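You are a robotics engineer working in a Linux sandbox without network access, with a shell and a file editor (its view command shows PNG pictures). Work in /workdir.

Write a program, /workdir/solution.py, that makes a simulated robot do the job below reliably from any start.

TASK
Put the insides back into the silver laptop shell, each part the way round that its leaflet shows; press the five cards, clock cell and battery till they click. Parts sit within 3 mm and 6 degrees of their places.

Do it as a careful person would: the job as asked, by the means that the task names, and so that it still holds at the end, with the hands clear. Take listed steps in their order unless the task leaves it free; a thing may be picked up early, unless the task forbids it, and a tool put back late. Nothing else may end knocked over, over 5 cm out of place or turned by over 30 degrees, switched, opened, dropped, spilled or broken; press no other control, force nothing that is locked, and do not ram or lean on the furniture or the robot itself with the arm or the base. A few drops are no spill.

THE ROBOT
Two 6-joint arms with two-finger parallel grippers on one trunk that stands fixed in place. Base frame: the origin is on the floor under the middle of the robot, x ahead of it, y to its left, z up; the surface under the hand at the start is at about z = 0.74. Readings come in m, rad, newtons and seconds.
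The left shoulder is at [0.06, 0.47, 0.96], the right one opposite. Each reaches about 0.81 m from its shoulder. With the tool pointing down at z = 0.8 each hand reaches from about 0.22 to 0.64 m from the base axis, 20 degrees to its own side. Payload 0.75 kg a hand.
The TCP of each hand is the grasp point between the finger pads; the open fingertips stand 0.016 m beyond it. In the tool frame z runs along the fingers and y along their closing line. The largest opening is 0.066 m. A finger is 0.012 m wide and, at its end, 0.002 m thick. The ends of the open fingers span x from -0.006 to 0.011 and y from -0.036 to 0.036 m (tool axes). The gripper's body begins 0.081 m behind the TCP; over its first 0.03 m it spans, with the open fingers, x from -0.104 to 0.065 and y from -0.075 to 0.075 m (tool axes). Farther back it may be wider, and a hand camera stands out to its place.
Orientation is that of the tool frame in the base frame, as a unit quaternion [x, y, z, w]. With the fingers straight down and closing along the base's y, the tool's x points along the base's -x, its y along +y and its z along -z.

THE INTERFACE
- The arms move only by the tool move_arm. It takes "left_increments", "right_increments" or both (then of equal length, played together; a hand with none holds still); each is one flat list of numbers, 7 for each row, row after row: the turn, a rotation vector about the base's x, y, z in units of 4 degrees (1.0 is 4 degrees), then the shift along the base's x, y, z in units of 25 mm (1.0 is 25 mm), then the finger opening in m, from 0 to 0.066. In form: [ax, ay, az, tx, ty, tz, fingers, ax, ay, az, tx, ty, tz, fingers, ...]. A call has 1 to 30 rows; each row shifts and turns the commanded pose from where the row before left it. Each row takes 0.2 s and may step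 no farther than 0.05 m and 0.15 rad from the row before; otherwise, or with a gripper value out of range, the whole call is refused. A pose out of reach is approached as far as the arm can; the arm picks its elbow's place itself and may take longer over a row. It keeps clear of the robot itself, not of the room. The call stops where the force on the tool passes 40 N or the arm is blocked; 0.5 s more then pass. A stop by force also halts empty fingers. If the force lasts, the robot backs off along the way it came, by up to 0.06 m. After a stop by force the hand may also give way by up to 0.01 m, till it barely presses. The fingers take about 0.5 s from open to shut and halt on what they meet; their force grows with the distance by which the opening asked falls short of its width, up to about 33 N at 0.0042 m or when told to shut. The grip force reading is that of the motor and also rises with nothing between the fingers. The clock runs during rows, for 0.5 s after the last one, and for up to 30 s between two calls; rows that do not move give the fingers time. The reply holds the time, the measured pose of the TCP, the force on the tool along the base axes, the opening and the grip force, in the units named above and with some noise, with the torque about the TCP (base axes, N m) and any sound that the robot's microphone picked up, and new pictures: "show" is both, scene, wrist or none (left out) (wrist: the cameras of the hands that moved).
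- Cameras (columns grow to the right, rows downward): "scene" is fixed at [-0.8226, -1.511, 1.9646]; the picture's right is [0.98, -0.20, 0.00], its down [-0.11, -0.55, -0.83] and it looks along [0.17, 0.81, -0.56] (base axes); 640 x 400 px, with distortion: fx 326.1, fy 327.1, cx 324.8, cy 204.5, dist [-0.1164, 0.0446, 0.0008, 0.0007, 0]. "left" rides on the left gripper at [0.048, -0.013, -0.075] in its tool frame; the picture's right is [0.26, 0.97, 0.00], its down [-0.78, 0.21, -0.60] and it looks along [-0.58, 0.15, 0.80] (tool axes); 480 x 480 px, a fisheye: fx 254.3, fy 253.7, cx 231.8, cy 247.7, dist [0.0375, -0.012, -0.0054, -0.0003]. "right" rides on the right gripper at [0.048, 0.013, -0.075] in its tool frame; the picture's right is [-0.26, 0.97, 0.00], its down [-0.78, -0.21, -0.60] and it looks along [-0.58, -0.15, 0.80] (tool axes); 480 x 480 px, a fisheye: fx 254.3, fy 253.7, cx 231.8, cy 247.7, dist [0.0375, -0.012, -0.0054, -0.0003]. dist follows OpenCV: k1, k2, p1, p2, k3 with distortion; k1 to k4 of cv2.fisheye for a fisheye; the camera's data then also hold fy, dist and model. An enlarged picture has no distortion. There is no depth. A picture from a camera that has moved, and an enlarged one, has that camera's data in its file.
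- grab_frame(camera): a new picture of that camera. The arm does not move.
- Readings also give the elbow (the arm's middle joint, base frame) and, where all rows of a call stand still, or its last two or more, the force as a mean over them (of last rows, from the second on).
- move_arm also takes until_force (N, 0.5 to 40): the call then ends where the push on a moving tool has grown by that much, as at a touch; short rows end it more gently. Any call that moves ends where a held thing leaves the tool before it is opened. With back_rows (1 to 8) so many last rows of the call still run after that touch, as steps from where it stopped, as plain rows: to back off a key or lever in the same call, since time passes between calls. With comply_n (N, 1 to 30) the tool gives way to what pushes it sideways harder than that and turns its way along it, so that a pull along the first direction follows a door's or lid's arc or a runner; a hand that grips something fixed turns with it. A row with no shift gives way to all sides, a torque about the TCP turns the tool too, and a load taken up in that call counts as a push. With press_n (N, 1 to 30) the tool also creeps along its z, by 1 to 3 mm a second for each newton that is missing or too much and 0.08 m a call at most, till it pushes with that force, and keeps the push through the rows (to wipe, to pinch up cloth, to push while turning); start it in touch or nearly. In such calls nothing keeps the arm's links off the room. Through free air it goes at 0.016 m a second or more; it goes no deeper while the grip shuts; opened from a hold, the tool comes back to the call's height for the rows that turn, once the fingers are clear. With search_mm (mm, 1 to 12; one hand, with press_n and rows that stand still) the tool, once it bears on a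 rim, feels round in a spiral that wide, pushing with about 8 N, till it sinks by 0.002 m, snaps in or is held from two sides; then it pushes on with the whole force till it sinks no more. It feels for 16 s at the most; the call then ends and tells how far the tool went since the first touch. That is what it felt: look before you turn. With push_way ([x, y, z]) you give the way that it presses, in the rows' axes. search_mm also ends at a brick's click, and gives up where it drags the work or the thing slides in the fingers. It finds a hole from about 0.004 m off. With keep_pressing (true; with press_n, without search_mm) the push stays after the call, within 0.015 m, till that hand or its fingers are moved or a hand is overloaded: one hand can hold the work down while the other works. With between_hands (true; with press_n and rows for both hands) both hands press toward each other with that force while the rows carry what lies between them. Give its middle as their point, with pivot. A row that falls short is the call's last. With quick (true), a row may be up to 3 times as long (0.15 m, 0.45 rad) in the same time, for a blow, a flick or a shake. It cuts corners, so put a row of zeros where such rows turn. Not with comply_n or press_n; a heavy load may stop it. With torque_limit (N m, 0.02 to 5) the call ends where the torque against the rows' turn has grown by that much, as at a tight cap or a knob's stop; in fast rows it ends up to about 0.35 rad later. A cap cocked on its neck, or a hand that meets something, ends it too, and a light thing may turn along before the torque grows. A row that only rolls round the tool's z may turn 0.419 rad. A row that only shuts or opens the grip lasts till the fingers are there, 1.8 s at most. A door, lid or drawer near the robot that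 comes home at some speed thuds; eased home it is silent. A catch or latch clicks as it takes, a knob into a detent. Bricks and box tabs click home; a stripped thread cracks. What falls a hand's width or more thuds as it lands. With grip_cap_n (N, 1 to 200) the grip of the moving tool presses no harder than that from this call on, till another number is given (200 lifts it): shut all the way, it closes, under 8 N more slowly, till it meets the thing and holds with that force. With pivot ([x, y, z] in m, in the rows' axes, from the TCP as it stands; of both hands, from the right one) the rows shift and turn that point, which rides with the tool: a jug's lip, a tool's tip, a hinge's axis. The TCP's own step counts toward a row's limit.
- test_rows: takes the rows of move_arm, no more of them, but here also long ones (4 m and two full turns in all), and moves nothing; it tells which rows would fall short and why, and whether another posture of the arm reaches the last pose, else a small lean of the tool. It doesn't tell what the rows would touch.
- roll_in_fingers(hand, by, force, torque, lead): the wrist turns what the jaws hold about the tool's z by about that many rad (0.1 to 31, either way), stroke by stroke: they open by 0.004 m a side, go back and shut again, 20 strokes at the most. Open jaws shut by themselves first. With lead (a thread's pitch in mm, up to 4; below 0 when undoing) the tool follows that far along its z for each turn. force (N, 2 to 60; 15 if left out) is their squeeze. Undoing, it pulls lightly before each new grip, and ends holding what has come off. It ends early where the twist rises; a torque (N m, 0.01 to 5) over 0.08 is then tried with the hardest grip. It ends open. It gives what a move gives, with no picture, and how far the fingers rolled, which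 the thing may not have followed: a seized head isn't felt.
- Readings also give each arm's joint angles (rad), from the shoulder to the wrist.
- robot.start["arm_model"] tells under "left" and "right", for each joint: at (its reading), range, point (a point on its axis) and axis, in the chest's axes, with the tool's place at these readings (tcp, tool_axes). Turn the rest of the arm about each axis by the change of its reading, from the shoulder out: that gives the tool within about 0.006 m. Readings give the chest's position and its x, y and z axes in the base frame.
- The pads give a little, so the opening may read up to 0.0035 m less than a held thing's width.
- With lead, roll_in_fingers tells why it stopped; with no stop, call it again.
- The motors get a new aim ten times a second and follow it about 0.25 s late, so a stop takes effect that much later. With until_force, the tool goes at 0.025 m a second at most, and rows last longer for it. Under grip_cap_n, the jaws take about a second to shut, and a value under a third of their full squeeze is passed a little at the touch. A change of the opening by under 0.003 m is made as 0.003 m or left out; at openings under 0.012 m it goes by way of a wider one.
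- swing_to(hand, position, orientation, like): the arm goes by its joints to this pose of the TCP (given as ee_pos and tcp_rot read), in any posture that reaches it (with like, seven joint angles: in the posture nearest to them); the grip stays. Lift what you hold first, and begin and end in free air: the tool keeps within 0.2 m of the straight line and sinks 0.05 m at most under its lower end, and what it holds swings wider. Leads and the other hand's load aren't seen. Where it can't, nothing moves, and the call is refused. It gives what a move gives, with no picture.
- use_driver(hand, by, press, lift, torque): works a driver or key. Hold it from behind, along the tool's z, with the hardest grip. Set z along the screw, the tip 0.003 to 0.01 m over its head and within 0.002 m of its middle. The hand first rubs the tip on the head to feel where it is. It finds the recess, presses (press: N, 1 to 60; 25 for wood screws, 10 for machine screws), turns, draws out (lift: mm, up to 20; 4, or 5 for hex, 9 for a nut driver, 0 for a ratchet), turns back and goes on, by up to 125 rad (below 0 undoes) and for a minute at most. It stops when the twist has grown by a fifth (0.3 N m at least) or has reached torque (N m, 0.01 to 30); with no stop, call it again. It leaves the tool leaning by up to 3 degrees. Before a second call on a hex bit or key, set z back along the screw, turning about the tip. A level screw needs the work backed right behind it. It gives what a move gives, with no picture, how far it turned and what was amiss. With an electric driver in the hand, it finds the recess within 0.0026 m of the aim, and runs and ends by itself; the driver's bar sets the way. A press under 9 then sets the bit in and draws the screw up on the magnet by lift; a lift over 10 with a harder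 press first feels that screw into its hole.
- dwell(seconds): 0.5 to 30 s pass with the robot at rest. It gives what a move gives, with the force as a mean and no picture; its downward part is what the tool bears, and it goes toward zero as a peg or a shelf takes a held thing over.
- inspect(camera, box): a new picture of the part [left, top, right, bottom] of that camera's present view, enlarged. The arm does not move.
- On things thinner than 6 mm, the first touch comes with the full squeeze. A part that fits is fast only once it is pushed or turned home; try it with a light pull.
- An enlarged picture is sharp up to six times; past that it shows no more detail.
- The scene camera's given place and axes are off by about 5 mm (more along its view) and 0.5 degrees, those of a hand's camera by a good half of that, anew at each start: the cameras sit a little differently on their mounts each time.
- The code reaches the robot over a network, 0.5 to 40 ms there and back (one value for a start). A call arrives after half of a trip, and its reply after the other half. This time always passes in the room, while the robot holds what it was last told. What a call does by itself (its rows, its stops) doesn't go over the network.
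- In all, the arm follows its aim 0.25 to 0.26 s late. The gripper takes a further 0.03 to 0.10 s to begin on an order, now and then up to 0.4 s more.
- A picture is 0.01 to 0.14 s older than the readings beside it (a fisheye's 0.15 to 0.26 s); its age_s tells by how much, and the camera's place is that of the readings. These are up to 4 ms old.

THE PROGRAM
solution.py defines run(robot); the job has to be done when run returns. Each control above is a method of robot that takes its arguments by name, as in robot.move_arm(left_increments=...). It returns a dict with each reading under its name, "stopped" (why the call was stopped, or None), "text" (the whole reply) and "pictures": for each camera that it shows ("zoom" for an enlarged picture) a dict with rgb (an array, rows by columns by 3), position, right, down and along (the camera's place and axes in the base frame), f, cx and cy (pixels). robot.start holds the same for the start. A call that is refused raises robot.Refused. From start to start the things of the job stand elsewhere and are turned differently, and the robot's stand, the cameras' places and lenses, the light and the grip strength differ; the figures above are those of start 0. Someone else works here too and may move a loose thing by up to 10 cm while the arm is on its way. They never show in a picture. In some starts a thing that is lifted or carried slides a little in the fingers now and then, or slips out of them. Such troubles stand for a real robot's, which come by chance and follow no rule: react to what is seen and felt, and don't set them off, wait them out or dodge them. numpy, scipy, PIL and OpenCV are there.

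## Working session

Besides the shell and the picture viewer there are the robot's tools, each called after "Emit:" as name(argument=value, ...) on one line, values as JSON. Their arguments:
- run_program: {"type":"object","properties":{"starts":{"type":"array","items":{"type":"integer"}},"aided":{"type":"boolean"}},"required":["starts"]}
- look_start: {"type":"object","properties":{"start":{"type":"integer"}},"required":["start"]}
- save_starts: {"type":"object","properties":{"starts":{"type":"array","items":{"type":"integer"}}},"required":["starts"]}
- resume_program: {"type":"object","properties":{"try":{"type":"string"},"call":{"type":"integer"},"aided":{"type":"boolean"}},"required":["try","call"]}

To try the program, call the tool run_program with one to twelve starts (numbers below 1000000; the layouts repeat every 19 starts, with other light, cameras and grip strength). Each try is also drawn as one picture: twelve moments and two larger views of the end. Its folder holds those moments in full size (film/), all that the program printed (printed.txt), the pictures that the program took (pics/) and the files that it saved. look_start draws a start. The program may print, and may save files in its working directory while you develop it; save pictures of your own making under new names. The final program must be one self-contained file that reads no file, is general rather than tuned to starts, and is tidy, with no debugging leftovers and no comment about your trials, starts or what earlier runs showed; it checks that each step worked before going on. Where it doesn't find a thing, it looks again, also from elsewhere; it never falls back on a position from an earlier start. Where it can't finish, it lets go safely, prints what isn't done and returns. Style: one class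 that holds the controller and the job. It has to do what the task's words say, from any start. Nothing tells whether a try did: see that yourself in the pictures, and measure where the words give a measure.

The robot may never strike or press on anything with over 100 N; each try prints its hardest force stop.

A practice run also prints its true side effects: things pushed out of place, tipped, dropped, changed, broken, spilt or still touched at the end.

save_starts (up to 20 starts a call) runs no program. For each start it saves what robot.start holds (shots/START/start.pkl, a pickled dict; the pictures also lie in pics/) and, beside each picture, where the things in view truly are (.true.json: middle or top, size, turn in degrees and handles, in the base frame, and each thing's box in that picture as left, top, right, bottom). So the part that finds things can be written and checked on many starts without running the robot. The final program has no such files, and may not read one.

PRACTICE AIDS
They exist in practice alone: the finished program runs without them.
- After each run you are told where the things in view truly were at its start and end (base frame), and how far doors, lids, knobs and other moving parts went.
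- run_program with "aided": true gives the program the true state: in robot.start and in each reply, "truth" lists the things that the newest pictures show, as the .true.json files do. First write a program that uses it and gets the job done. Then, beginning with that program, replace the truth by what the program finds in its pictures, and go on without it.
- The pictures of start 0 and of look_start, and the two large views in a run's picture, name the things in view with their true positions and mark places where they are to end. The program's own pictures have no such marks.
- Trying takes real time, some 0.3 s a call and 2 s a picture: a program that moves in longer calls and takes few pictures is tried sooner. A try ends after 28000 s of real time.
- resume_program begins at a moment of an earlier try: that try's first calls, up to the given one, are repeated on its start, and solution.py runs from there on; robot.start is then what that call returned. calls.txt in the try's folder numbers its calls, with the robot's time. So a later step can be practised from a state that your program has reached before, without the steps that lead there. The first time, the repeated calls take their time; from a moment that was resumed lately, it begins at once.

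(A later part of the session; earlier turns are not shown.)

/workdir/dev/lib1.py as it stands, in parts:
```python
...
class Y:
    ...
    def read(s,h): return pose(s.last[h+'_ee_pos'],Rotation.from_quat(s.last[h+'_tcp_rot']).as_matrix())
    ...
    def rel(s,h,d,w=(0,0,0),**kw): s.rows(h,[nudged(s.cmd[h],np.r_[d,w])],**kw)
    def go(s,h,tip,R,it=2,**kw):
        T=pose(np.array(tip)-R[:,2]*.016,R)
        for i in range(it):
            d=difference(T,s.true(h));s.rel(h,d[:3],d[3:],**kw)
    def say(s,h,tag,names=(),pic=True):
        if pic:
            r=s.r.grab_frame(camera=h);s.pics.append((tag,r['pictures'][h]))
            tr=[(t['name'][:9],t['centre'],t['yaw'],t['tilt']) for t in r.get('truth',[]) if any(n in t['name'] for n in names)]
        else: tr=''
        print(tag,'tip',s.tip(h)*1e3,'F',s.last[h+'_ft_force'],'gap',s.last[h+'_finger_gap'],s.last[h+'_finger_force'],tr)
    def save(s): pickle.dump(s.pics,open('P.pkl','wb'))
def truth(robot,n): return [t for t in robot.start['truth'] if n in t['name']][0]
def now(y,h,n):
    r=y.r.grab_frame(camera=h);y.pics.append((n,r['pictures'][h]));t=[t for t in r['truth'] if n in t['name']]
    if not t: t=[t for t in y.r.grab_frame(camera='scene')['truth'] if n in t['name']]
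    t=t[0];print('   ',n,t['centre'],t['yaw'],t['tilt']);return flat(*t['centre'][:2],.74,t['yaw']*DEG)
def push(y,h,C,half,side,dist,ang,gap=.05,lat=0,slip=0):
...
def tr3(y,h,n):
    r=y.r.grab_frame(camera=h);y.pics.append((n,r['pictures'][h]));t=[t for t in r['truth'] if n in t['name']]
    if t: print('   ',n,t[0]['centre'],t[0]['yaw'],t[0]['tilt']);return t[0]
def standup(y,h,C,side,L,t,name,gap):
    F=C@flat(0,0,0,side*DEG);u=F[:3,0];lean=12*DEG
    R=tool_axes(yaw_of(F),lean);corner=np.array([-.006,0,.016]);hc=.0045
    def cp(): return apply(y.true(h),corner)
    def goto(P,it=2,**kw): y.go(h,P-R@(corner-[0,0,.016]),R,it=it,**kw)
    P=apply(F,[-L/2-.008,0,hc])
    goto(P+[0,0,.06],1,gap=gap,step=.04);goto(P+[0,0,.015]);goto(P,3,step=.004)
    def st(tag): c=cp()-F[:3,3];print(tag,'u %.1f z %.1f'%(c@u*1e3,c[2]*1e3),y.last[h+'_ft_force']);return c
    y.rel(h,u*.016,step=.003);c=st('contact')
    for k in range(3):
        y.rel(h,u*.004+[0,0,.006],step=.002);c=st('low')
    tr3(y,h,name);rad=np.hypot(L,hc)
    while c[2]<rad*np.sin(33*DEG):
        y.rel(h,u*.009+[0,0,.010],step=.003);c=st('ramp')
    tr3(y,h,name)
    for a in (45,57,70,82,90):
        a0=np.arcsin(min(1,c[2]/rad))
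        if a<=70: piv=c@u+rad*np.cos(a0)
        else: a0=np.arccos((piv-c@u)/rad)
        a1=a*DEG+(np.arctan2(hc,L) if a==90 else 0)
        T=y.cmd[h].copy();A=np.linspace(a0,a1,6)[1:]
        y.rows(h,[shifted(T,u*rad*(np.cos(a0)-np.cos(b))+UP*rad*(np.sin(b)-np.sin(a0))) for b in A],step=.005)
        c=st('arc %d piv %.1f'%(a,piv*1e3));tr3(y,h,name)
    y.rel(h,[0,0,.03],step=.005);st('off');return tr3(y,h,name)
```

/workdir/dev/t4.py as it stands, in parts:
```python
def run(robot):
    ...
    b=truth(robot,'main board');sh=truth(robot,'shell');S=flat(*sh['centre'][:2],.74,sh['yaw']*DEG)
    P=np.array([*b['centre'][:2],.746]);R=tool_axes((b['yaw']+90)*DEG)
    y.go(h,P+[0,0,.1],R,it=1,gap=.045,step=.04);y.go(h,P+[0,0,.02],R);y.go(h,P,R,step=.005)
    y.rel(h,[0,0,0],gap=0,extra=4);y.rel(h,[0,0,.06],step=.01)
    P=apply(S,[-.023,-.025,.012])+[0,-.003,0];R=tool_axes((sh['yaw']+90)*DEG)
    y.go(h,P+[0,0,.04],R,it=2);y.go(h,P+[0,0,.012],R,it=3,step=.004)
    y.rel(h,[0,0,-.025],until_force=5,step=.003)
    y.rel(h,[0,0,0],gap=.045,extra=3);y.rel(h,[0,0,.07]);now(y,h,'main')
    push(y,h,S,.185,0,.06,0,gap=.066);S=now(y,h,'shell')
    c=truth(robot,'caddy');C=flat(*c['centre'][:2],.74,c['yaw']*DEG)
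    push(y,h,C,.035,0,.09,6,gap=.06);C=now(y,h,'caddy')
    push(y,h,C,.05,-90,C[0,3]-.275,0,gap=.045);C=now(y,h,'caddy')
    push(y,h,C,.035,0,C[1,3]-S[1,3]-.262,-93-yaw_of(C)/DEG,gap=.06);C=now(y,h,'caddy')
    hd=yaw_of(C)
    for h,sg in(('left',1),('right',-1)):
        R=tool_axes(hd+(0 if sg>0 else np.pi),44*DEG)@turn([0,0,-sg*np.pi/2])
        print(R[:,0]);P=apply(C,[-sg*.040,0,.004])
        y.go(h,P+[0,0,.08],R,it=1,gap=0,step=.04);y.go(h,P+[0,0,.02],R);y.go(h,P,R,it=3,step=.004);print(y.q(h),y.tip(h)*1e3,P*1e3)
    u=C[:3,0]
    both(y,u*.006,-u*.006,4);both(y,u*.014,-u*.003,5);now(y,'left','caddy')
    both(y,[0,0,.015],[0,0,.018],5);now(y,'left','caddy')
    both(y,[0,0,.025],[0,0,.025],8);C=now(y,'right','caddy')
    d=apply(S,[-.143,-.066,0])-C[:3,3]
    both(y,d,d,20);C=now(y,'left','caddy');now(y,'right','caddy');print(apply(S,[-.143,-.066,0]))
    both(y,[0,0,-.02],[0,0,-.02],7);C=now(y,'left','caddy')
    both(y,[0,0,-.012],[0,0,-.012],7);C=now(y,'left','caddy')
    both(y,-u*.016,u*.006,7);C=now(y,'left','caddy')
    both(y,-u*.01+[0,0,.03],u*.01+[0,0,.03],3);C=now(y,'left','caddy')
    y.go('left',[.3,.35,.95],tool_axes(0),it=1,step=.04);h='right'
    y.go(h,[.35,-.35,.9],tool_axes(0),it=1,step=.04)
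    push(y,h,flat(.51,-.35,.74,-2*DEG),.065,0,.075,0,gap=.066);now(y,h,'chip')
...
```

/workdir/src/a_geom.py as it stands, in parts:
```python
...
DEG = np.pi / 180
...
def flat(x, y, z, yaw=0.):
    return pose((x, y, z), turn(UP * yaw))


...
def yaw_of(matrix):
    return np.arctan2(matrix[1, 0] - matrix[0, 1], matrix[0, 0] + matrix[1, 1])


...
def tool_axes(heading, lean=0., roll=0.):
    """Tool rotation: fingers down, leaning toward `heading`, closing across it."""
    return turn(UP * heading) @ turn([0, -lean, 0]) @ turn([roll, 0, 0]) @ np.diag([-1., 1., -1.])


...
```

Emit:
run_program(starts=[3], aided=true)

```text
start 3: the program ran to its end; ended at 53 s after 52 calls; force stops 0; side effects: none; picture: runs/019_start3/film.png
truly, at the start (base frame, m): silver laptop shell middle [0.363, 0.001, 0.749], turned -93.0 degrees; blue main board middle [0.299, 0.289, 0.748], turned -90.0 degrees; black blower middle [0.259, 0.488, 0.745], turned -36.0 degrees; disk caddy middle [0.384, 0.432, 0.745], turned -99.0 degrees; slim disc drive middle [0.294, -0.334, 0.747], turned -104.0 degrees; card reader middle [0.273, -0.478, 0.744], turned 129.0 degrees; small port board middle [0.638, -0.456, 0.744], turned 59.0 degrees; yellow charging jack middle [0.307, -0.228, 0.747], turned -102.0 degrees; small speaker middle [0.654, 0.263, 0.746], turned 102.0 degrees; left lid hinge middle [0.563, 0.481, 0.766], turned 0.0 degrees; small speaker middle [0.535, -0.172, 0.746], turned -170.0 degrees; right lid hinge middle [0.688, 0.348, 0.766], turned -163.0 degrees; copper heat pipe middle [0.489, 0.28, 0.746], turned -97.0 degrees; dual core chip middle [0.531, -0.464, 0.755], turned -2.0 degrees; long battery block middle [0.558, 0.025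, 0.749], turned -79.0 degrees; memory card middle [0.538, -0.268, 0.754], turned -92.0 degrees
truly, at the end (base frame, m): silver laptop shell middle [0.363, 0.001, 0.749], turned -93.0 degrees; blue main board middle [0.299, 0.289, 0.748], turned -90.0 degrees; black blower middle [0.259, 0.488, 0.745], turned -36.0 degrees; disk caddy middle [0.386, 0.44, 0.745], turned -100.0 degrees; slim disc drive middle [0.294, -0.334, 0.747], turned -104.0 degrees; card reader middle [0.273, -0.478, 0.744], turned 129.0 degrees; small port board middle [0.638, -0.456, 0.744], turned 59.0 degrees; yellow charging jack middle [0.307, -0.228, 0.747], turned -102.0 degrees; left lid hinge middle [0.563, 0.481, 0.766], turned 0.0 degrees; small speaker middle [0.535, -0.172, 0.746], turned -170.0 degrees; right lid hinge middle [0.688, 0.348, 0.766], turned -163.0 degrees; dual core chip middle [0.531, -0.464, 0.755], turned -2.0 degrees; long battery block middle [0.558, 0.025, 0.749], turned -79.0 degrees; memory card middle [0.538, -0.268, 0.754], turned -92.0 degrees; memory card middle [0.536, -0.333, 0.754], turned 88.0 degrees; storage card middle [0.537, -0.396, 0.754], turned -92.0 degrees
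contact u -34.9 z 2.3 [3.2, -4.9, -1.2]
low u -27.7 z 6.1 [4.7, -2.7, -5.8]
low u -23.1 z 11.6 [4.2, -2.8, -5.2]
low u -18.6 z 17.4 [3.8, -2.8, -5.1]
    caddy [0.386, 0.44, 0.745] -100.0 0
ramp u -11.1 z 27.8 [5.6, -3.2, -4.7]
ramp u -2.4 z 36.6 [3.1, -2.5, -5.3]
ramp u 5.6 z 47.2 [5.2, -2.4, -5.1]
    caddy [0.386, 0.44, 0.745] -100.0 0
arc 45 piv 57.6 u 8.3 z 49.8 [2.4, -1.7, -5.2]
    caddy [0.386, 0.44, 0.745] -100.0 0
arc 57 piv 57.6 u 19.1 z 57.9 [0.8, -0.8, -3.8]
    caddy [0.386, 0.44, 0.745] -100.0 0
arc 70 piv 58.8 u 33.9 z 65.3 [0.9, -0.7, -4.9]
    caddy [0.386, 0.44, 0.745] -100.0 0
arc 82 piv 58.8 u 48.2 z 69.0 [1.0, -1.6, -4.9]
    caddy [0.386, 0.44, 0.745] -100.0 0
arc 90 piv 58.8 u 63.1 z 70.5 [-1.0, -1.5, -3.9]
    caddy [0.386, 0.44, 0.745] -100.0 0
off u 62.7 z 99.3 [0.3, -0.3, -4.8]
    caddy [0.386, 0.44, 0.745] -100.0 0
contact u -58.0 z 52.4 [-4.8, -2.7, 0.9]
low u -53.9 z 55.4 [-1.0, 1.2, -6.2]
low u -50.5 z 61.0 [-1.9, 0.8, -7.0]
low u -46.7 z 65.8 [-2.0, 0.5, -6.6]
    drive [0.294, -0.334, 0.747] -104.0 0
ramp u -37.9 z 76.2 [0.2, 0.3, -5.9]
    drive [0.294, -0.334, 0.747] -104.0 0
arc 45 piv 65.0 u -24.8 z 90.2 [-0.6, 0.9, -5.4]
    drive [0.294, -0.334, 0.747] -104.0 0
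arc 57 piv 66.2 u -4.1 z 107.0 [-1.3, 0.5, -5.6]
    drive [0.294, -0.334, 0.747] -104.0 0
arc 70 piv 66.3 u 22.1 z 123.5 [-6.3, -2.2, 0.2]
    drive [0.294, -0.334, 0.747] -104.0 0
arc 82 piv 66.3 u 47.5 z 130.4 [-5.8, -1.9, -0.8]
    drive [0.294, -0.334, 0.747] -104.0 0
arc 90 piv 66.3 u 70.7 z 131.1 [-5.6, -1.6, -1.0]
    drive [0.294, -0.334, 0.747] -104.0 0
off u 70.5 z 154.4 [0.4, 0.7, -5.1]
    drive [0.294, -0.334, 0.747] -104.0 0
```

```bash
cd /workdir; cut -c1-200 runs/019_start3/printed.txt | head -14
```

```text
contact u -34.9 z 2.3 [3.2, -4.9, -1.2]
low u -27.7 z 6.1 [4.7, -2.7, -5.8]
low u -23.1 z 11.6 [4.2, -2.8, -5.2]
low u -18.6 z 17.4 [3.8, -2.8, -5.1]
    caddy [0.386, 0.44, 0.745] -100.0 0
ramp u -11.1 z 27.8 [5.6, -3.2, -4.7]
ramp u -2.4 z 36.6 [3.1, -2.5, -5.3]
ramp u 5.6 z 47.2 [5.2, -2.4, -5.1]
    caddy [0.386, 0.44, 0.745] -100.0 0
arc 45 piv 57.6 u 8.3 z 49.8 [2.4, -1.7, -5.2]
    caddy [0.386, 0.44, 0.745] -100.0 0
arc 57 piv 57.6 u 19.1 z 57.9 [0.8, -0.8, -3.8]
    caddy [0.386, 0.44, 0.745] -100.0 0
arc 70 piv 58.8 u 33.9 z 65.3 [0.9, -0.7, -4.9]
```

```bash
cd /workdir; python3 - <<'E'
s=open('dev/lib1.py').read()
a=s.index("    y.rel(h,u*.016,step=.003);c=st('contact')");b=s.index("    for a in (45,57,70,82,90):")
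s=s[:a]+"""    y.rel(h,u*.022,step=.003);c=st('contact');rad=np.hypot(L,hc)
    for k in range(3):
        y.rel(h,u*.000+[0,0,.006],step=.002);c=st('low')
    tr3(y,h,name)
"""+s[b:].replace("(45,57,70,82,90)","(22,34,45,57,70,82,90)")
open('dev/lib1.py','w').write(s)
s=open('dev/t4.py').read()
s=s[:s.index("    push(y,h,S,.185")]+"""    c=truth(robot,'caddy');C=flat(*c['centre'][:2],.74,c['yaw']*DEG)
    for P in([.384,.432,.7495],[.37,.3,.74]):
        P=np.array(P);R=tool_axes(0)
        y.go(h,P+[0,0,.05],R,it=1,gap=0,step=.04);y.go(h,P+[0,0,.01],R)
        y.rel(h,[0,.01,0],step=.003);y.say(h,'free+',pic=False);y.rel(h,[0,-.02,0],step=.003);y.say(h,'free-',pic=False);y.rel(h,[0,.01,0],step=.003)
        y.rel(h,[0,0,-.025],until_force=3,step=.003);y.rel(h,[0,0,-.004],step=.003);y.say(h,'press',pic=False)
        for d in(.02,.008,.008,-.056,-.008,-.008):
            y.rel(h,[0,d,0],step=.003);y.say(h,'slide',pic=False)
        y.rel(h,[0,.036,0],step=.004);y.rel(h,[0,0,.06])
    C=now(y,h,'caddy')
    push(y,h,C,.035,0,C[1,3]-.222,-93-yaw_of(C)/DEG,gap=.06);C=now(y,h,'caddy')
    standup(y,h,C,0,.07,.0095,'caddy',.06)
    y.save()
"""
open('dev/t6.py','w').write(s)
E
cat src/a_geom.py dev/lib1.py dev/t6.py > solution.py
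```

```text
(no output)
```

Emit:
run_program(starts=[3], aided=true)

```text
start 3: the program ran to its end; ended at 118 s after 89 calls; force stops 0; side effects: none; picture: runs/020_start3/film.png
truly, at the start (base frame, m): silver laptop shell middle [0.363, 0.001, 0.749], turned -93.0 degrees; blue main board middle [0.299, 0.289, 0.748], turned -90.0 degrees; black blower middle [0.259, 0.488, 0.745], turned -36.0 degrees; disk caddy middle [0.384, 0.432, 0.745], turned -99.0 degrees; slim disc drive middle [0.294, -0.334, 0.747], turned -104.0 degrees; card reader middle [0.273, -0.478, 0.744], turned 129.0 degrees; small port board middle [0.638, -0.456, 0.744], turned 59.0 degrees; yellow charging jack middle [0.307, -0.228, 0.747], turned -102.0 degrees; small speaker middle [0.654, 0.263, 0.746], turned 102.0 degrees; left lid hinge middle [0.563, 0.481, 0.766], turned 0.0 degrees; small speaker middle [0.535, -0.172, 0.746], turned -170.0 degrees; right lid hinge middle [0.688, 0.348, 0.766], turned -163.0 degrees; copper heat pipe middle [0.489, 0.28, 0.746], turned -97.0 degrees; dual core chip middle [0.531, -0.464, 0.755], turned -2.0 degrees; long battery block middle [0.558, 0.025, 0.749], turned -79.0 degrees; memory card middle [0.538, -0.268, 0.754], turned -92.0 degrees
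truly, at the end (base frame, m): silver laptop shell middle [0.363, 0.001, 0.749], turned -93.0 degrees; blue main board middle [0.339, 0.026, 0.756], turned -93.0 degrees; black blower middle [0.259, 0.488, 0.745], turned -36.0 degrees; disk caddy middle [0.359, 0.222, 0.745], turned -93.0 degrees; slim disc drive middle [0.294, -0.334, 0.747], turned -104.0 degrees; card reader middle [0.273, -0.478, 0.744], turned 129.0 degrees; small port board middle [0.638, -0.456, 0.744], turned 59.0 degrees; yellow charging jack middle [0.307, -0.228, 0.747], turned -102.0 degrees; small speaker middle [0.654, 0.263, 0.746], turned 102.0 degrees; small speaker middle [0.535, -0.172, 0.746], turned -170.0 degrees; right lid hinge middle [0.688, 0.348, 0.766], turned -163.0 degrees; copper heat pipe middle [0.489, 0.28, 0.746], turned -97.0 degrees; dual core chip middle [0.531, -0.464, 0.755], turned -2.0 degrees; long battery block middle [0.558, 0.025, 0.749], turned -79.0 degrees; memory card middle [0.538, -0.268, 0.754], turned -92.0 degrees; memory card middle [0.536, -0.333, 0.754], turned 88.0 degrees
1.2, -1.2, 2.2] gap 0.0 26.0 
free- tip [382.24 426.05 755.64] F [-5.1, 0.9, 2.7] gap 0.0 26.3 
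STOP stopped in row 6 (left hand): the force on the tool changed by as much as was asked; the commanded pose now lies on the row's line, as far along as the tool got
press tip [384.46 431.59 748.54] F [-1.7, -1.2, 7.2] gap 0.0 25.6 
slide tip [385.88 445.51 748.71] F [2.6, -4.2, 5.1] gap 0.0 25.6 
slide tip [386.23 451.49 748.81] F [0.9, -5.6, 9.1] gap 0.0 25.6 
slide tip [386.83 459.41 748.8 ] F [2.5, -6.4, 7.9] gap 0.0 26.6 
slide tip [384.6  424.65 748.74] F [-3.0, 4.9, 7.8] gap 0.0 25.6 
slide tip [384.66 417.12 748.83] F [-4.1, 6.4, 9.5] gap 0.0 25.6 
slide tip [384.67 414.01 748.52] F [-5.9, 10.1, 13.6] gap 0.0 26.2 
free+ tip [366.73 305.83 747.4 ] F [3.3, -3.1, -0.9] gap 0.0 26.3 
free- tip [364.31 290.2  747.2 ] F [-4.8, 4.5, 3.3] gap 0.0 25.6 
STOP stopped in row 4 (left hand): the force on the tool changed by as much as was asked; the commanded pose now lies on the row's line, as far along as the tool got
press tip [368.09 295.18 743.35] F [0.8, 0.4, 2.6] gap 0.0 25.8 
slide tip [365.15 311.03 739.23] F [4.1, -5.4, -2.9] gap 0.0 26.0 
slide tip [364.91 319.32 739.25] F [4.9, -4.9, -3.6] gap 0.0 25.4 
slide tip [364.03 327.19 739.08] F [5.4, -4.9, -4.4] gap 0.0 26.2 
slide tip [366.07 279.03 742.59] F [-5.1, 4.8, 3.3] gap 0.0 25.9 
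slide tip [366.16 272.14 741.61] F [-4.4, 3.7, 3.0] gap 0.0 24.8 
slide tip [366.6  263.49 742.28] F [-4.4, 4.9, 2.7] gap 0.0 25.7 
    caddy [0.385, 0.425, 0.745] -100.0 0
want [362.03 223.43] -93.0 tip err [ 0.17 -0.41 -0.56]
    caddy [0.36, 0.229, 0.745] -93.0 0
contact u -22.3 z 4.4 [-5.4, 4.9, 1.9]
low u -22.3 z 4.2 [0.4, 0.9, -4.5]
low u -22.5 z 9.1 [1.2, 0.2, -6.4]
low u -22.7 z 14.9 [0.3, 0.4, -4.8]
    caddy [0.359, 0.222, 0.745] -93.0 0
arc 22 piv 45.9 u -20.1 z 26.3 [0.0, 0.9, -6.3]
    caddy [0.359, 0.222, 0.745] -93.0 0
arc 34 piv 44.9 u -13.0 z 39.0 [-0.6, 0.9, -5.6]
    caddy [0.359, 0.222, 0.745] -93.0 0
arc 45 piv 45.3 u -4.8 z 48.6 [-0.2, 1.1, -4.9]
    caddy [0.359, 0.222, 0.745] -93.0 0
arc 57 piv 45.8 u 7.6 z 58.7 [-0.7, 0.6, -5.3]
    caddy [0.359, 0.222, 0.745] -93.0 0
arc 70 piv 46.0 u 20.8 z 65.8 [-0.3, 0.8, -4.2]
    caddy [0.359, 0.222, 0.745] -93.0 0
arc 82 piv 46.0 u 37.7 z 75.5 [-5.1, 4.3, -0.7]
    caddy [0.359, 0.222, 0.745] -93.0 0
arc 90 piv 46.0 u 50.1 z 76.5 [-5.4, 5.2, 1.9]
    caddy [0.359, 0.222, 0.745] -93.0 0
off u 49.7 z 97.2 [0.9, 0.3, -6.1]
    caddy [0.359, 0.222, 0.745] -93.0 0
```

```bash
cd /workdir; cut -c1-100 runs/020_start3/printed.txt | head -22
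```

```text
STOP stopped in row 6 (left hand): the force on the tool changed by as much as was asked; the comman
    main [0.339, 0.026, 0.756] -93.0 0
free+ tip [385.54 442.22 758.  ] F [1.2, -1.2, 2.2] gap 0.0 26.0 
free- tip [382.24 426.05 755.64] F [-5.1, 0.9, 2.7] gap 0.0 26.3 
STOP stopped in row 6 (left hand): the force on the tool changed by as much as was asked; the comman
press tip [384.46 431.59 748.54] F [-1.7, -1.2, 7.2] gap 0.0 25.6 
slide tip [385.88 445.51 748.71] F [2.6, -4.2, 5.1] gap 0.0 25.6 
slide tip [386.23 451.49 748.81] F [0.9, -5.6, 9.1] gap 0.0 25.6 
slide tip [386.83 459.41 748.8 ] F [2.5, -6.4, 7.9] gap 0.0 26.6 
slide tip [384.6  424.65 748.74] F [-3.0, 4.9, 7.8] gap 0.0 25.6 
slide tip [384.66 417.12 748.83] F [-4.1, 6.4, 9.5] gap 0.0 25.6 
slide tip [384.67 414.01 748.52] F [-5.9, 10.1, 13.6] gap 0.0 26.2 
free+ tip [366.73 305.83 747.4 ] F [3.3, -3.1, -0.9] gap 0.0 26.3 
free- tip [364.31 290.2  747.2 ] F [-4.8, 4.5, 3.3] gap 0.0 25.6 
STOP stopped in row 4 (left hand): the force on the tool changed by as much as was asked; the comman
press tip [368.09 295.18 743.35] F [0.8, 0.4, 2.6] gap 0.0 25.8 
slide tip [365.15 311.03 739.23] F [4.1, -5.4, -2.9] gap 0.0 26.0 
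slide tip [364.91 319.32 739.25] F [4.9, -4.9, -3.6] gap 0.0 25.4 
slide tip [364.03 327.19 739.08] F [5.4, -4.9, -4.4] gap 0.0 26.2 
slide tip [366.07 279.03 742.59] F [-5.1, 4.8, 3.3] gap 0.0 25.9 
slide tip [366.16 272.14 741.61] F [-4.4, 3.7, 3.0] gap 0.0 24.8 
slide tip [366.6  263.49 742.28] F [-4.4, 4.9, 2.7] gap 0.0 25.7 
```

```bash
cd /workdir; ls; ls dev src runs; cat src/a_geom.py; cat dev/lib1.py
```

```text
dev
pics
runs
shots
solution.py
src
start0
dev:
F.pkl
Fb.pkl
ba.py
e1.py
e2.py
e3.py
e4.py
e5.py
e6.py
e7.py
e8.py
e9.py
kerr.py
kin.py
leaf.png
lib0.py
lib1.py
plot.py
sheet.py
shell_sw.pkl
show.py
stitch.py
sweep.py
t1.py
t2.py
t3.py
t4.py
t5.py
t6.py

runs:
002_start1
003_start0
004_start0
005_start0
006_start0
007_start0
008_start0
009_start1
009_start2
009_start3
010_start3
011_start3
012_start3
013_start3
014_start3
015_start3
016_start3
017_start3
018_start3
019_start3
020_start3

src:
a_geom.py
import numpy as np
import cv2
from scipy.spatial.transform import Rotation

MM = 1e-3
DEG = np.pi / 180
UP = np.array([0., 0., 1.])


def turn(vector):
    return cv2.Rodrigues(np.asarray(vector, float))[0]


def turn_vector(matrix):
    return Rotation.from_matrix(matrix[:3, :3]).as_rotvec()


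def pose(position=(0, 0, 0), rotation=None):
    matrix = np.eye(4)
    matrix[:3, 3] = position
    if rotation is not None:
        matrix[:3, :3] = rotation
    return matrix


def flat(x, y, z, yaw=0.):
    return pose((x, y, z), turn(UP * yaw))


def inverse(matrix):
    return pose(-matrix[:3, 3] @ matrix[:3, :3], matrix[:3, :3].T)


def apply(matrix, points):
    return np.asarray(points) @ matrix[:3, :3].T + matrix[:3, 3]


def shifted(matrix, shift):
    return pose(matrix[:3, 3] + shift, matrix[:3, :3])


def nudged(matrix, step):
    """The pose moved by a shift and a turn about its own origin, both in the outer axes."""
    return pose(matrix[:3, 3] + step[:3], turn(step[3:]) @ matrix[:3, :3])


def difference(goal, start):
    return np.r_[goal[:3, 3] - start[:3, 3], turn_vector(goal[:3, :3] @ start[:3, :3].T)]


def yaw_of(matrix):
    return np.arctan2(matrix[1, 0] - matrix[0, 1], matrix[0, 0] + matrix[1, 1])


def wrap(angle):
    return (angle + np.pi) % (2 * np.pi) - np.pi


def norm(vector):
    return np.linalg.norm(vector, axis=-1)


def unit(vector):
    return vector / np.maximum(norm(vector), 1e-12)[..., None]


def tool_axes(heading, lean=0., roll=0.):
    """Tool rotation: fingers down, leaning toward `heading`, closing across it."""
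    return turn(UP * heading) @ turn([0, -lean, 0]) @ turn([roll, 0, 0]) @ np.diag([-1., 1., -1.])


# Arm geometry. Joint angles are those of the right arm; the left arm's are mirrored on reading.
HANDS = ('left', 'right')
SHOULDER = {'left': np.array([.06, .47, .96]), 'right': np.array([.06, -.47, .96])}
MIRROR = {'left': np.array([-1, 1, 1, -1, 1, -1]), 'right': np.ones(6)}
UPPER_ARM, CRANK, FOREARM, HAND = np.hypot(.3, .06), np.arctan2(.06, .3), .3, .1998
LOW = np.array([-3.054, -1.815, .035, -3.054, -1.833, -3.054])
HIGH = np.array([3.054, 1.222, 3.107, 3.054, 2.199, 3.054])
FLANGE = np.array([[0., 0, 1], [0, 1, 0], [-1, 0, 0]])


def forward(hand, q):
    """Tool pose and Jacobian at the joint angles q."""
    waist = turn([0, 0, q[0]])
    elbow = SHOULDER[hand] + UPPER_ARM * waist @ [np.sin(q[1] + CRANK), 0, np.cos(q[1] + CRANK)]
    forearm = waist @ turn([0, q[1] + q[2] - np.pi / 2, 0])
    wrist = elbow + FOREARM * forearm[:, 0]
    palm = forearm @ turn([q[3], 0, 0]) @ turn([0, q[4], 0])
    tcp = wrist + HAND * palm[:, 0]
    axes = np.array([UP, waist[:, 1], waist[:, 1], forearm[:, 0], palm[:, 1], palm[:, 0]])
    points = np.array([SHOULDER[hand], SHOULDER[hand], elbow, wrist, wrist, wrist])
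    jacobian = np.vstack([np.cross(axes, tcp - points).T, axes.T])
    return pose(tcp, palm @ turn([q[5], 0, 0]) @ FLANGE), jacobian


def backward(hand, tool, near=None):
    """Joint angles of a tool pose with the wrist bent down (or as at `near`); None beyond reach."""
    reach = tool[:3, 3] - HAND * tool[:3, 2] - SHOULDER[hand]
    radius, length = np.hypot(*reach[:2]), norm(reach)
    bend = (length ** 2 - UPPER_ARM ** 2 - FOREARM ** 2) / (2 * UPPER_ARM * FOREARM)
    if abs(bend) > 1:
        return None
    bend = np.arccos(bend)
    upper = np.arctan2(radius, reach[2]) - np.arctan2(FOREARM * np.sin(bend), UPPER_ARM + FOREARM * np.cos(bend))
    q = np.array([np.arctan2(reach[1], reach[0]), upper - CRANK, bend + CRANK, 0, 0, 0])
    rest = (turn([0, 0, q[0]]) @ turn([0, q[1] + q[2] - np.pi / 2, 0])).T @ tool[:3, :3] @ FLANGE.T
    q[3:] = np.arctan2(rest[1, 0], -rest[2, 0]), np.arccos(np.clip(rest[0, 0], -1, 1)), np.arctan2(rest[0, 1], rest[0, 2])
    if near is not None and abs(wrap(q[3] - near[3])) > np.pi / 2 and q[4] + near[4] < .8:
        q[3:] = wrap(q[3] + np.pi), -q[4], wrap(q[5] + np.pi)
    return q
import pickle, time
np.set_printoptions(precision=2,suppress=True,linewidth=170)
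SAGK=np.array([0,.048,.025,0,0,0])
class Y:
    def __init__(s,robot):
        s.r=robot;s.last=robot.start;s.gap={h:.066 for h in HANDS}
        s.off={'left':np.radians([-0.46,0.37,-0.52,1.56,2.6,0.59])*MIRROR['left'],'right':np.radians([0.72,-0.28,-0.23,-2.5,0.48,2.15])}
        s.cmd={h:pose(s.read(h)[:3,3]+[0,0,.009],np.diag([-1.,1,-1])) for h in HANDS};s.pics=[]
    def read(s,h): return pose(s.last[h+'_ee_pos'],Rotation.from_quat(s.last[h+'_tcp_rot']).as_matrix())
    def q(s,h): return np.array(s.last[h+'_joint angles'])[[0,1,3,4,5,6]]*MIRROR[h]
    def true(s,h):
        q=s.q(h);return forward(h,q+s.off[h])[0]@inverse(forward(h,q)[0])@s.read(h)
    def tip(s,h): return apply(s.true(h),[0,0,.016])
    def rows(s,h,poses,step=.02,extra=0,gap=None,**kw):
        if gap is not None: s.gap[h]=gap
        R=[]
        for T in poses:
            d=difference(T,s.cmd[h]);n=max(1,int(np.ceil(max(norm(d[:3])/step,norm(d[3:])/min(.12,step*8)))))
            R+=[list(d[3:]/n/(4*DEG))+list(d[:3]/n/.025)+[s.gap[h]]]*n;s.cmd[h]=T
        R+=[[0]*6+[s.gap[h]]]*extra
        for i in range(0,len(R),30):
            s.last=s.r.move_arm(**{h+'_increments':[float(v) for r in R[i:i+30] for v in r]},**kw)
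            if s.last['stopped']: print('STOP',s.last['stopped']);s.cmd[h]=shifted(s.read(h),[0,0,.005]);break
    def rel(s,h,d,w=(0,0,0),**kw): s.rows(h,[nudged(s.cmd[h],np.r_[d,w])],**kw)
    def go(s,h,tip,R,it=2,**kw):
        T=pose(np.array(tip)-R[:,2]*.016,R)
        for i in range(it):
            d=difference(T,s.true(h));s.rel(h,d[:3],d[3:],**kw)
    def say(s,h,tag,names=(),pic=True):
        if pic:
            r=s.r.grab_frame(camera=h);s.pics.append((tag,r['pictures'][h]))
            tr=[(t['name'][:9],t['centre'],t['yaw'],t['tilt']) for t in r.get('truth',[]) if any(n in t['name'] for n in names)]
        else: tr=''
        print(tag,'tip',s.tip(h)*1e3,'F',s.last[h+'_ft_force'],'gap',s.last[h+'_finger_gap'],s.last[h+'_finger_force'],tr)
    def save(s): pickle.dump(s.pics,open('P.pkl','wb'))
def truth(robot,n): return [t for t in robot.start['truth'] if n in t['name']][0]
def now(y,h,n):
    r=y.r.grab_frame(camera=h);y.pics.append((n,r['pictures'][h]));t=[t for t in r['truth'] if n in t['name']]
    if not t: t=[t for t in y.r.grab_frame(camera='scene')['truth'] if n in t['name']]
    t=t[0];print('   ',n,t['centre'],t['yaw'],t['tilt']);return flat(*t['centre'][:2],.74,t['yaw']*DEG)
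def push(y,h,C,half,side,dist,ang,gap=.05,lat=0,slip=0):
    "side: direction of the push in the object's frame"
    F=C@flat(0,0,0,side*DEG);hd=yaw_of(F)
    flip=np.pi if np.cos(hd)<-.3 else 0
    G=pose([-half-.006,lat,.003],tool_axes(flip))
    S=F@shifted(G,[-.012,0,0])
    y.go(h,S[:3,3]+[0,0,.06],S[:3,:3],it=1,gap=gap,step=.04);y.go(h,S[:3,3]+[0,0,.015],S[:3,:3]);y.go(h,S[:3,3],S[:3,:3],step=.005)
    n=int(dist/.005)+1;P=[F];
    for i in range(n): P.append(P[-1]@flat(0,0,0,ang*DEG/n/2)@flat(dist/n*np.cos(slip*DEG),dist/n*np.sin(slip*DEG),0,ang*DEG/n/2))
    e=difference(y.cmd[h],y.true(h))
    y.rows(h,[nudged(p@G@pose([0,0,-.016]),e) for p in P],step=.006)
    for k in range(3):
        d=difference(P[-1]@G@pose([0,0,-.016]),y.true(h));d[3:5]=0;d[2]*=.5;y.rel(h,d[:3]*.9,d[3:],step=.004)
    print('want',P[-1][:2,3]*1e3,(yaw_of(P[-1])/DEG-side),'tip err',(y.tip(h)-(P[-1]@G)[:3,3])*1e3)
    y.rel(h,-P[-1][:3,0]*.025+[0,0,.005]);y.rel(h,[0,0,.07])
def both(y,dl,dr,n=1,extra=0,**kw):
    rows={h:[0,0,0]+list(np.array(d)/n/.025)+[y.gap[h]] for h,d in zip(HANDS,(dl,dr))}
    y.last=y.r.move_arm(**{h+'_increments':[float(v) for v in rows[h]*n+([0]*6+[y.gap[h]])*extra] for h in HANDS},**kw)
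    for h,d in zip(HANDS,(dl,dr)): y.cmd[h]=shifted(y.cmd[h],d)
    print('both',y.last['stopped'],y.tip('left')*1e3,y.tip('right')*1e3,y.last['left_ft_force'],y.last['right_ft_force'])
def tr3(y,h,n):
    r=y.r.grab_frame(camera=h);y.pics.append((n,r['pictures'][h]));t=[t for t in r['truth'] if n in t['name']]
    if t: print('   ',n,t[0]['centre'],t[0]['yaw'],t[0]['tilt']);return t[0]
def standup(y,h,C,side,L,t,name,gap):
    F=C@flat(0,0,0,side*DEG);u=F[:3,0];lean=12*DEG
    R=tool_axes(yaw_of(F),lean);corner=np.array([-.006,0,.016]);hc=.0045
    def cp(): return apply(y.true(h),corner)
    def goto(P,it=2,**kw): y.go(h,P-R@(corner-[0,0,.016]),R,it=it,**kw)
    P=apply(F,[-L/2-.008,0,hc])
    goto(P+[0,0,.06],1,gap=gap,step=.04);goto(P+[0,0,.015]);goto(P,3,step=.004)
    def st(tag): c=cp()-F[:3,3];print(tag,'u %.1f z %.1f'%(c@u*1e3,c[2]*1e3),y.last[h+'_ft_force']);return c
    y.rel(h,u*.022,step=.003);c=st('contact');rad=np.hypot(L,hc)
    for k in range(3):
        y.rel(h,u*.000+[0,0,.006],step=.002);c=st('low')
    tr3(y,h,name)
    for a in (22,34,45,57,70,82,90):
        a0=np.arcsin(min(1,c[2]/rad))
        if a<=70: piv=c@u+rad*np.cos(a0)
        else: a0=np.arccos((piv-c@u)/rad)
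        a1=a*DEG+(np.arctan2(hc,L) if a==90 else 0)
        T=y.cmd[h].copy();A=np.linspace(a0,a1,6)[1:]
        y.rows(h,[shifted(T,u*rad*(np.cos(a0)-np.cos(b))+UP*rad*(np.sin(b)-np.sin(a0))) for b in A],step=.005)
        c=st('arc %d piv %.1f'%(a,piv*1e3));tr3(y,h,name)
    y.rel(h,[0,0,.03],step=.005);st('off');return tr3(y,h,name)
```

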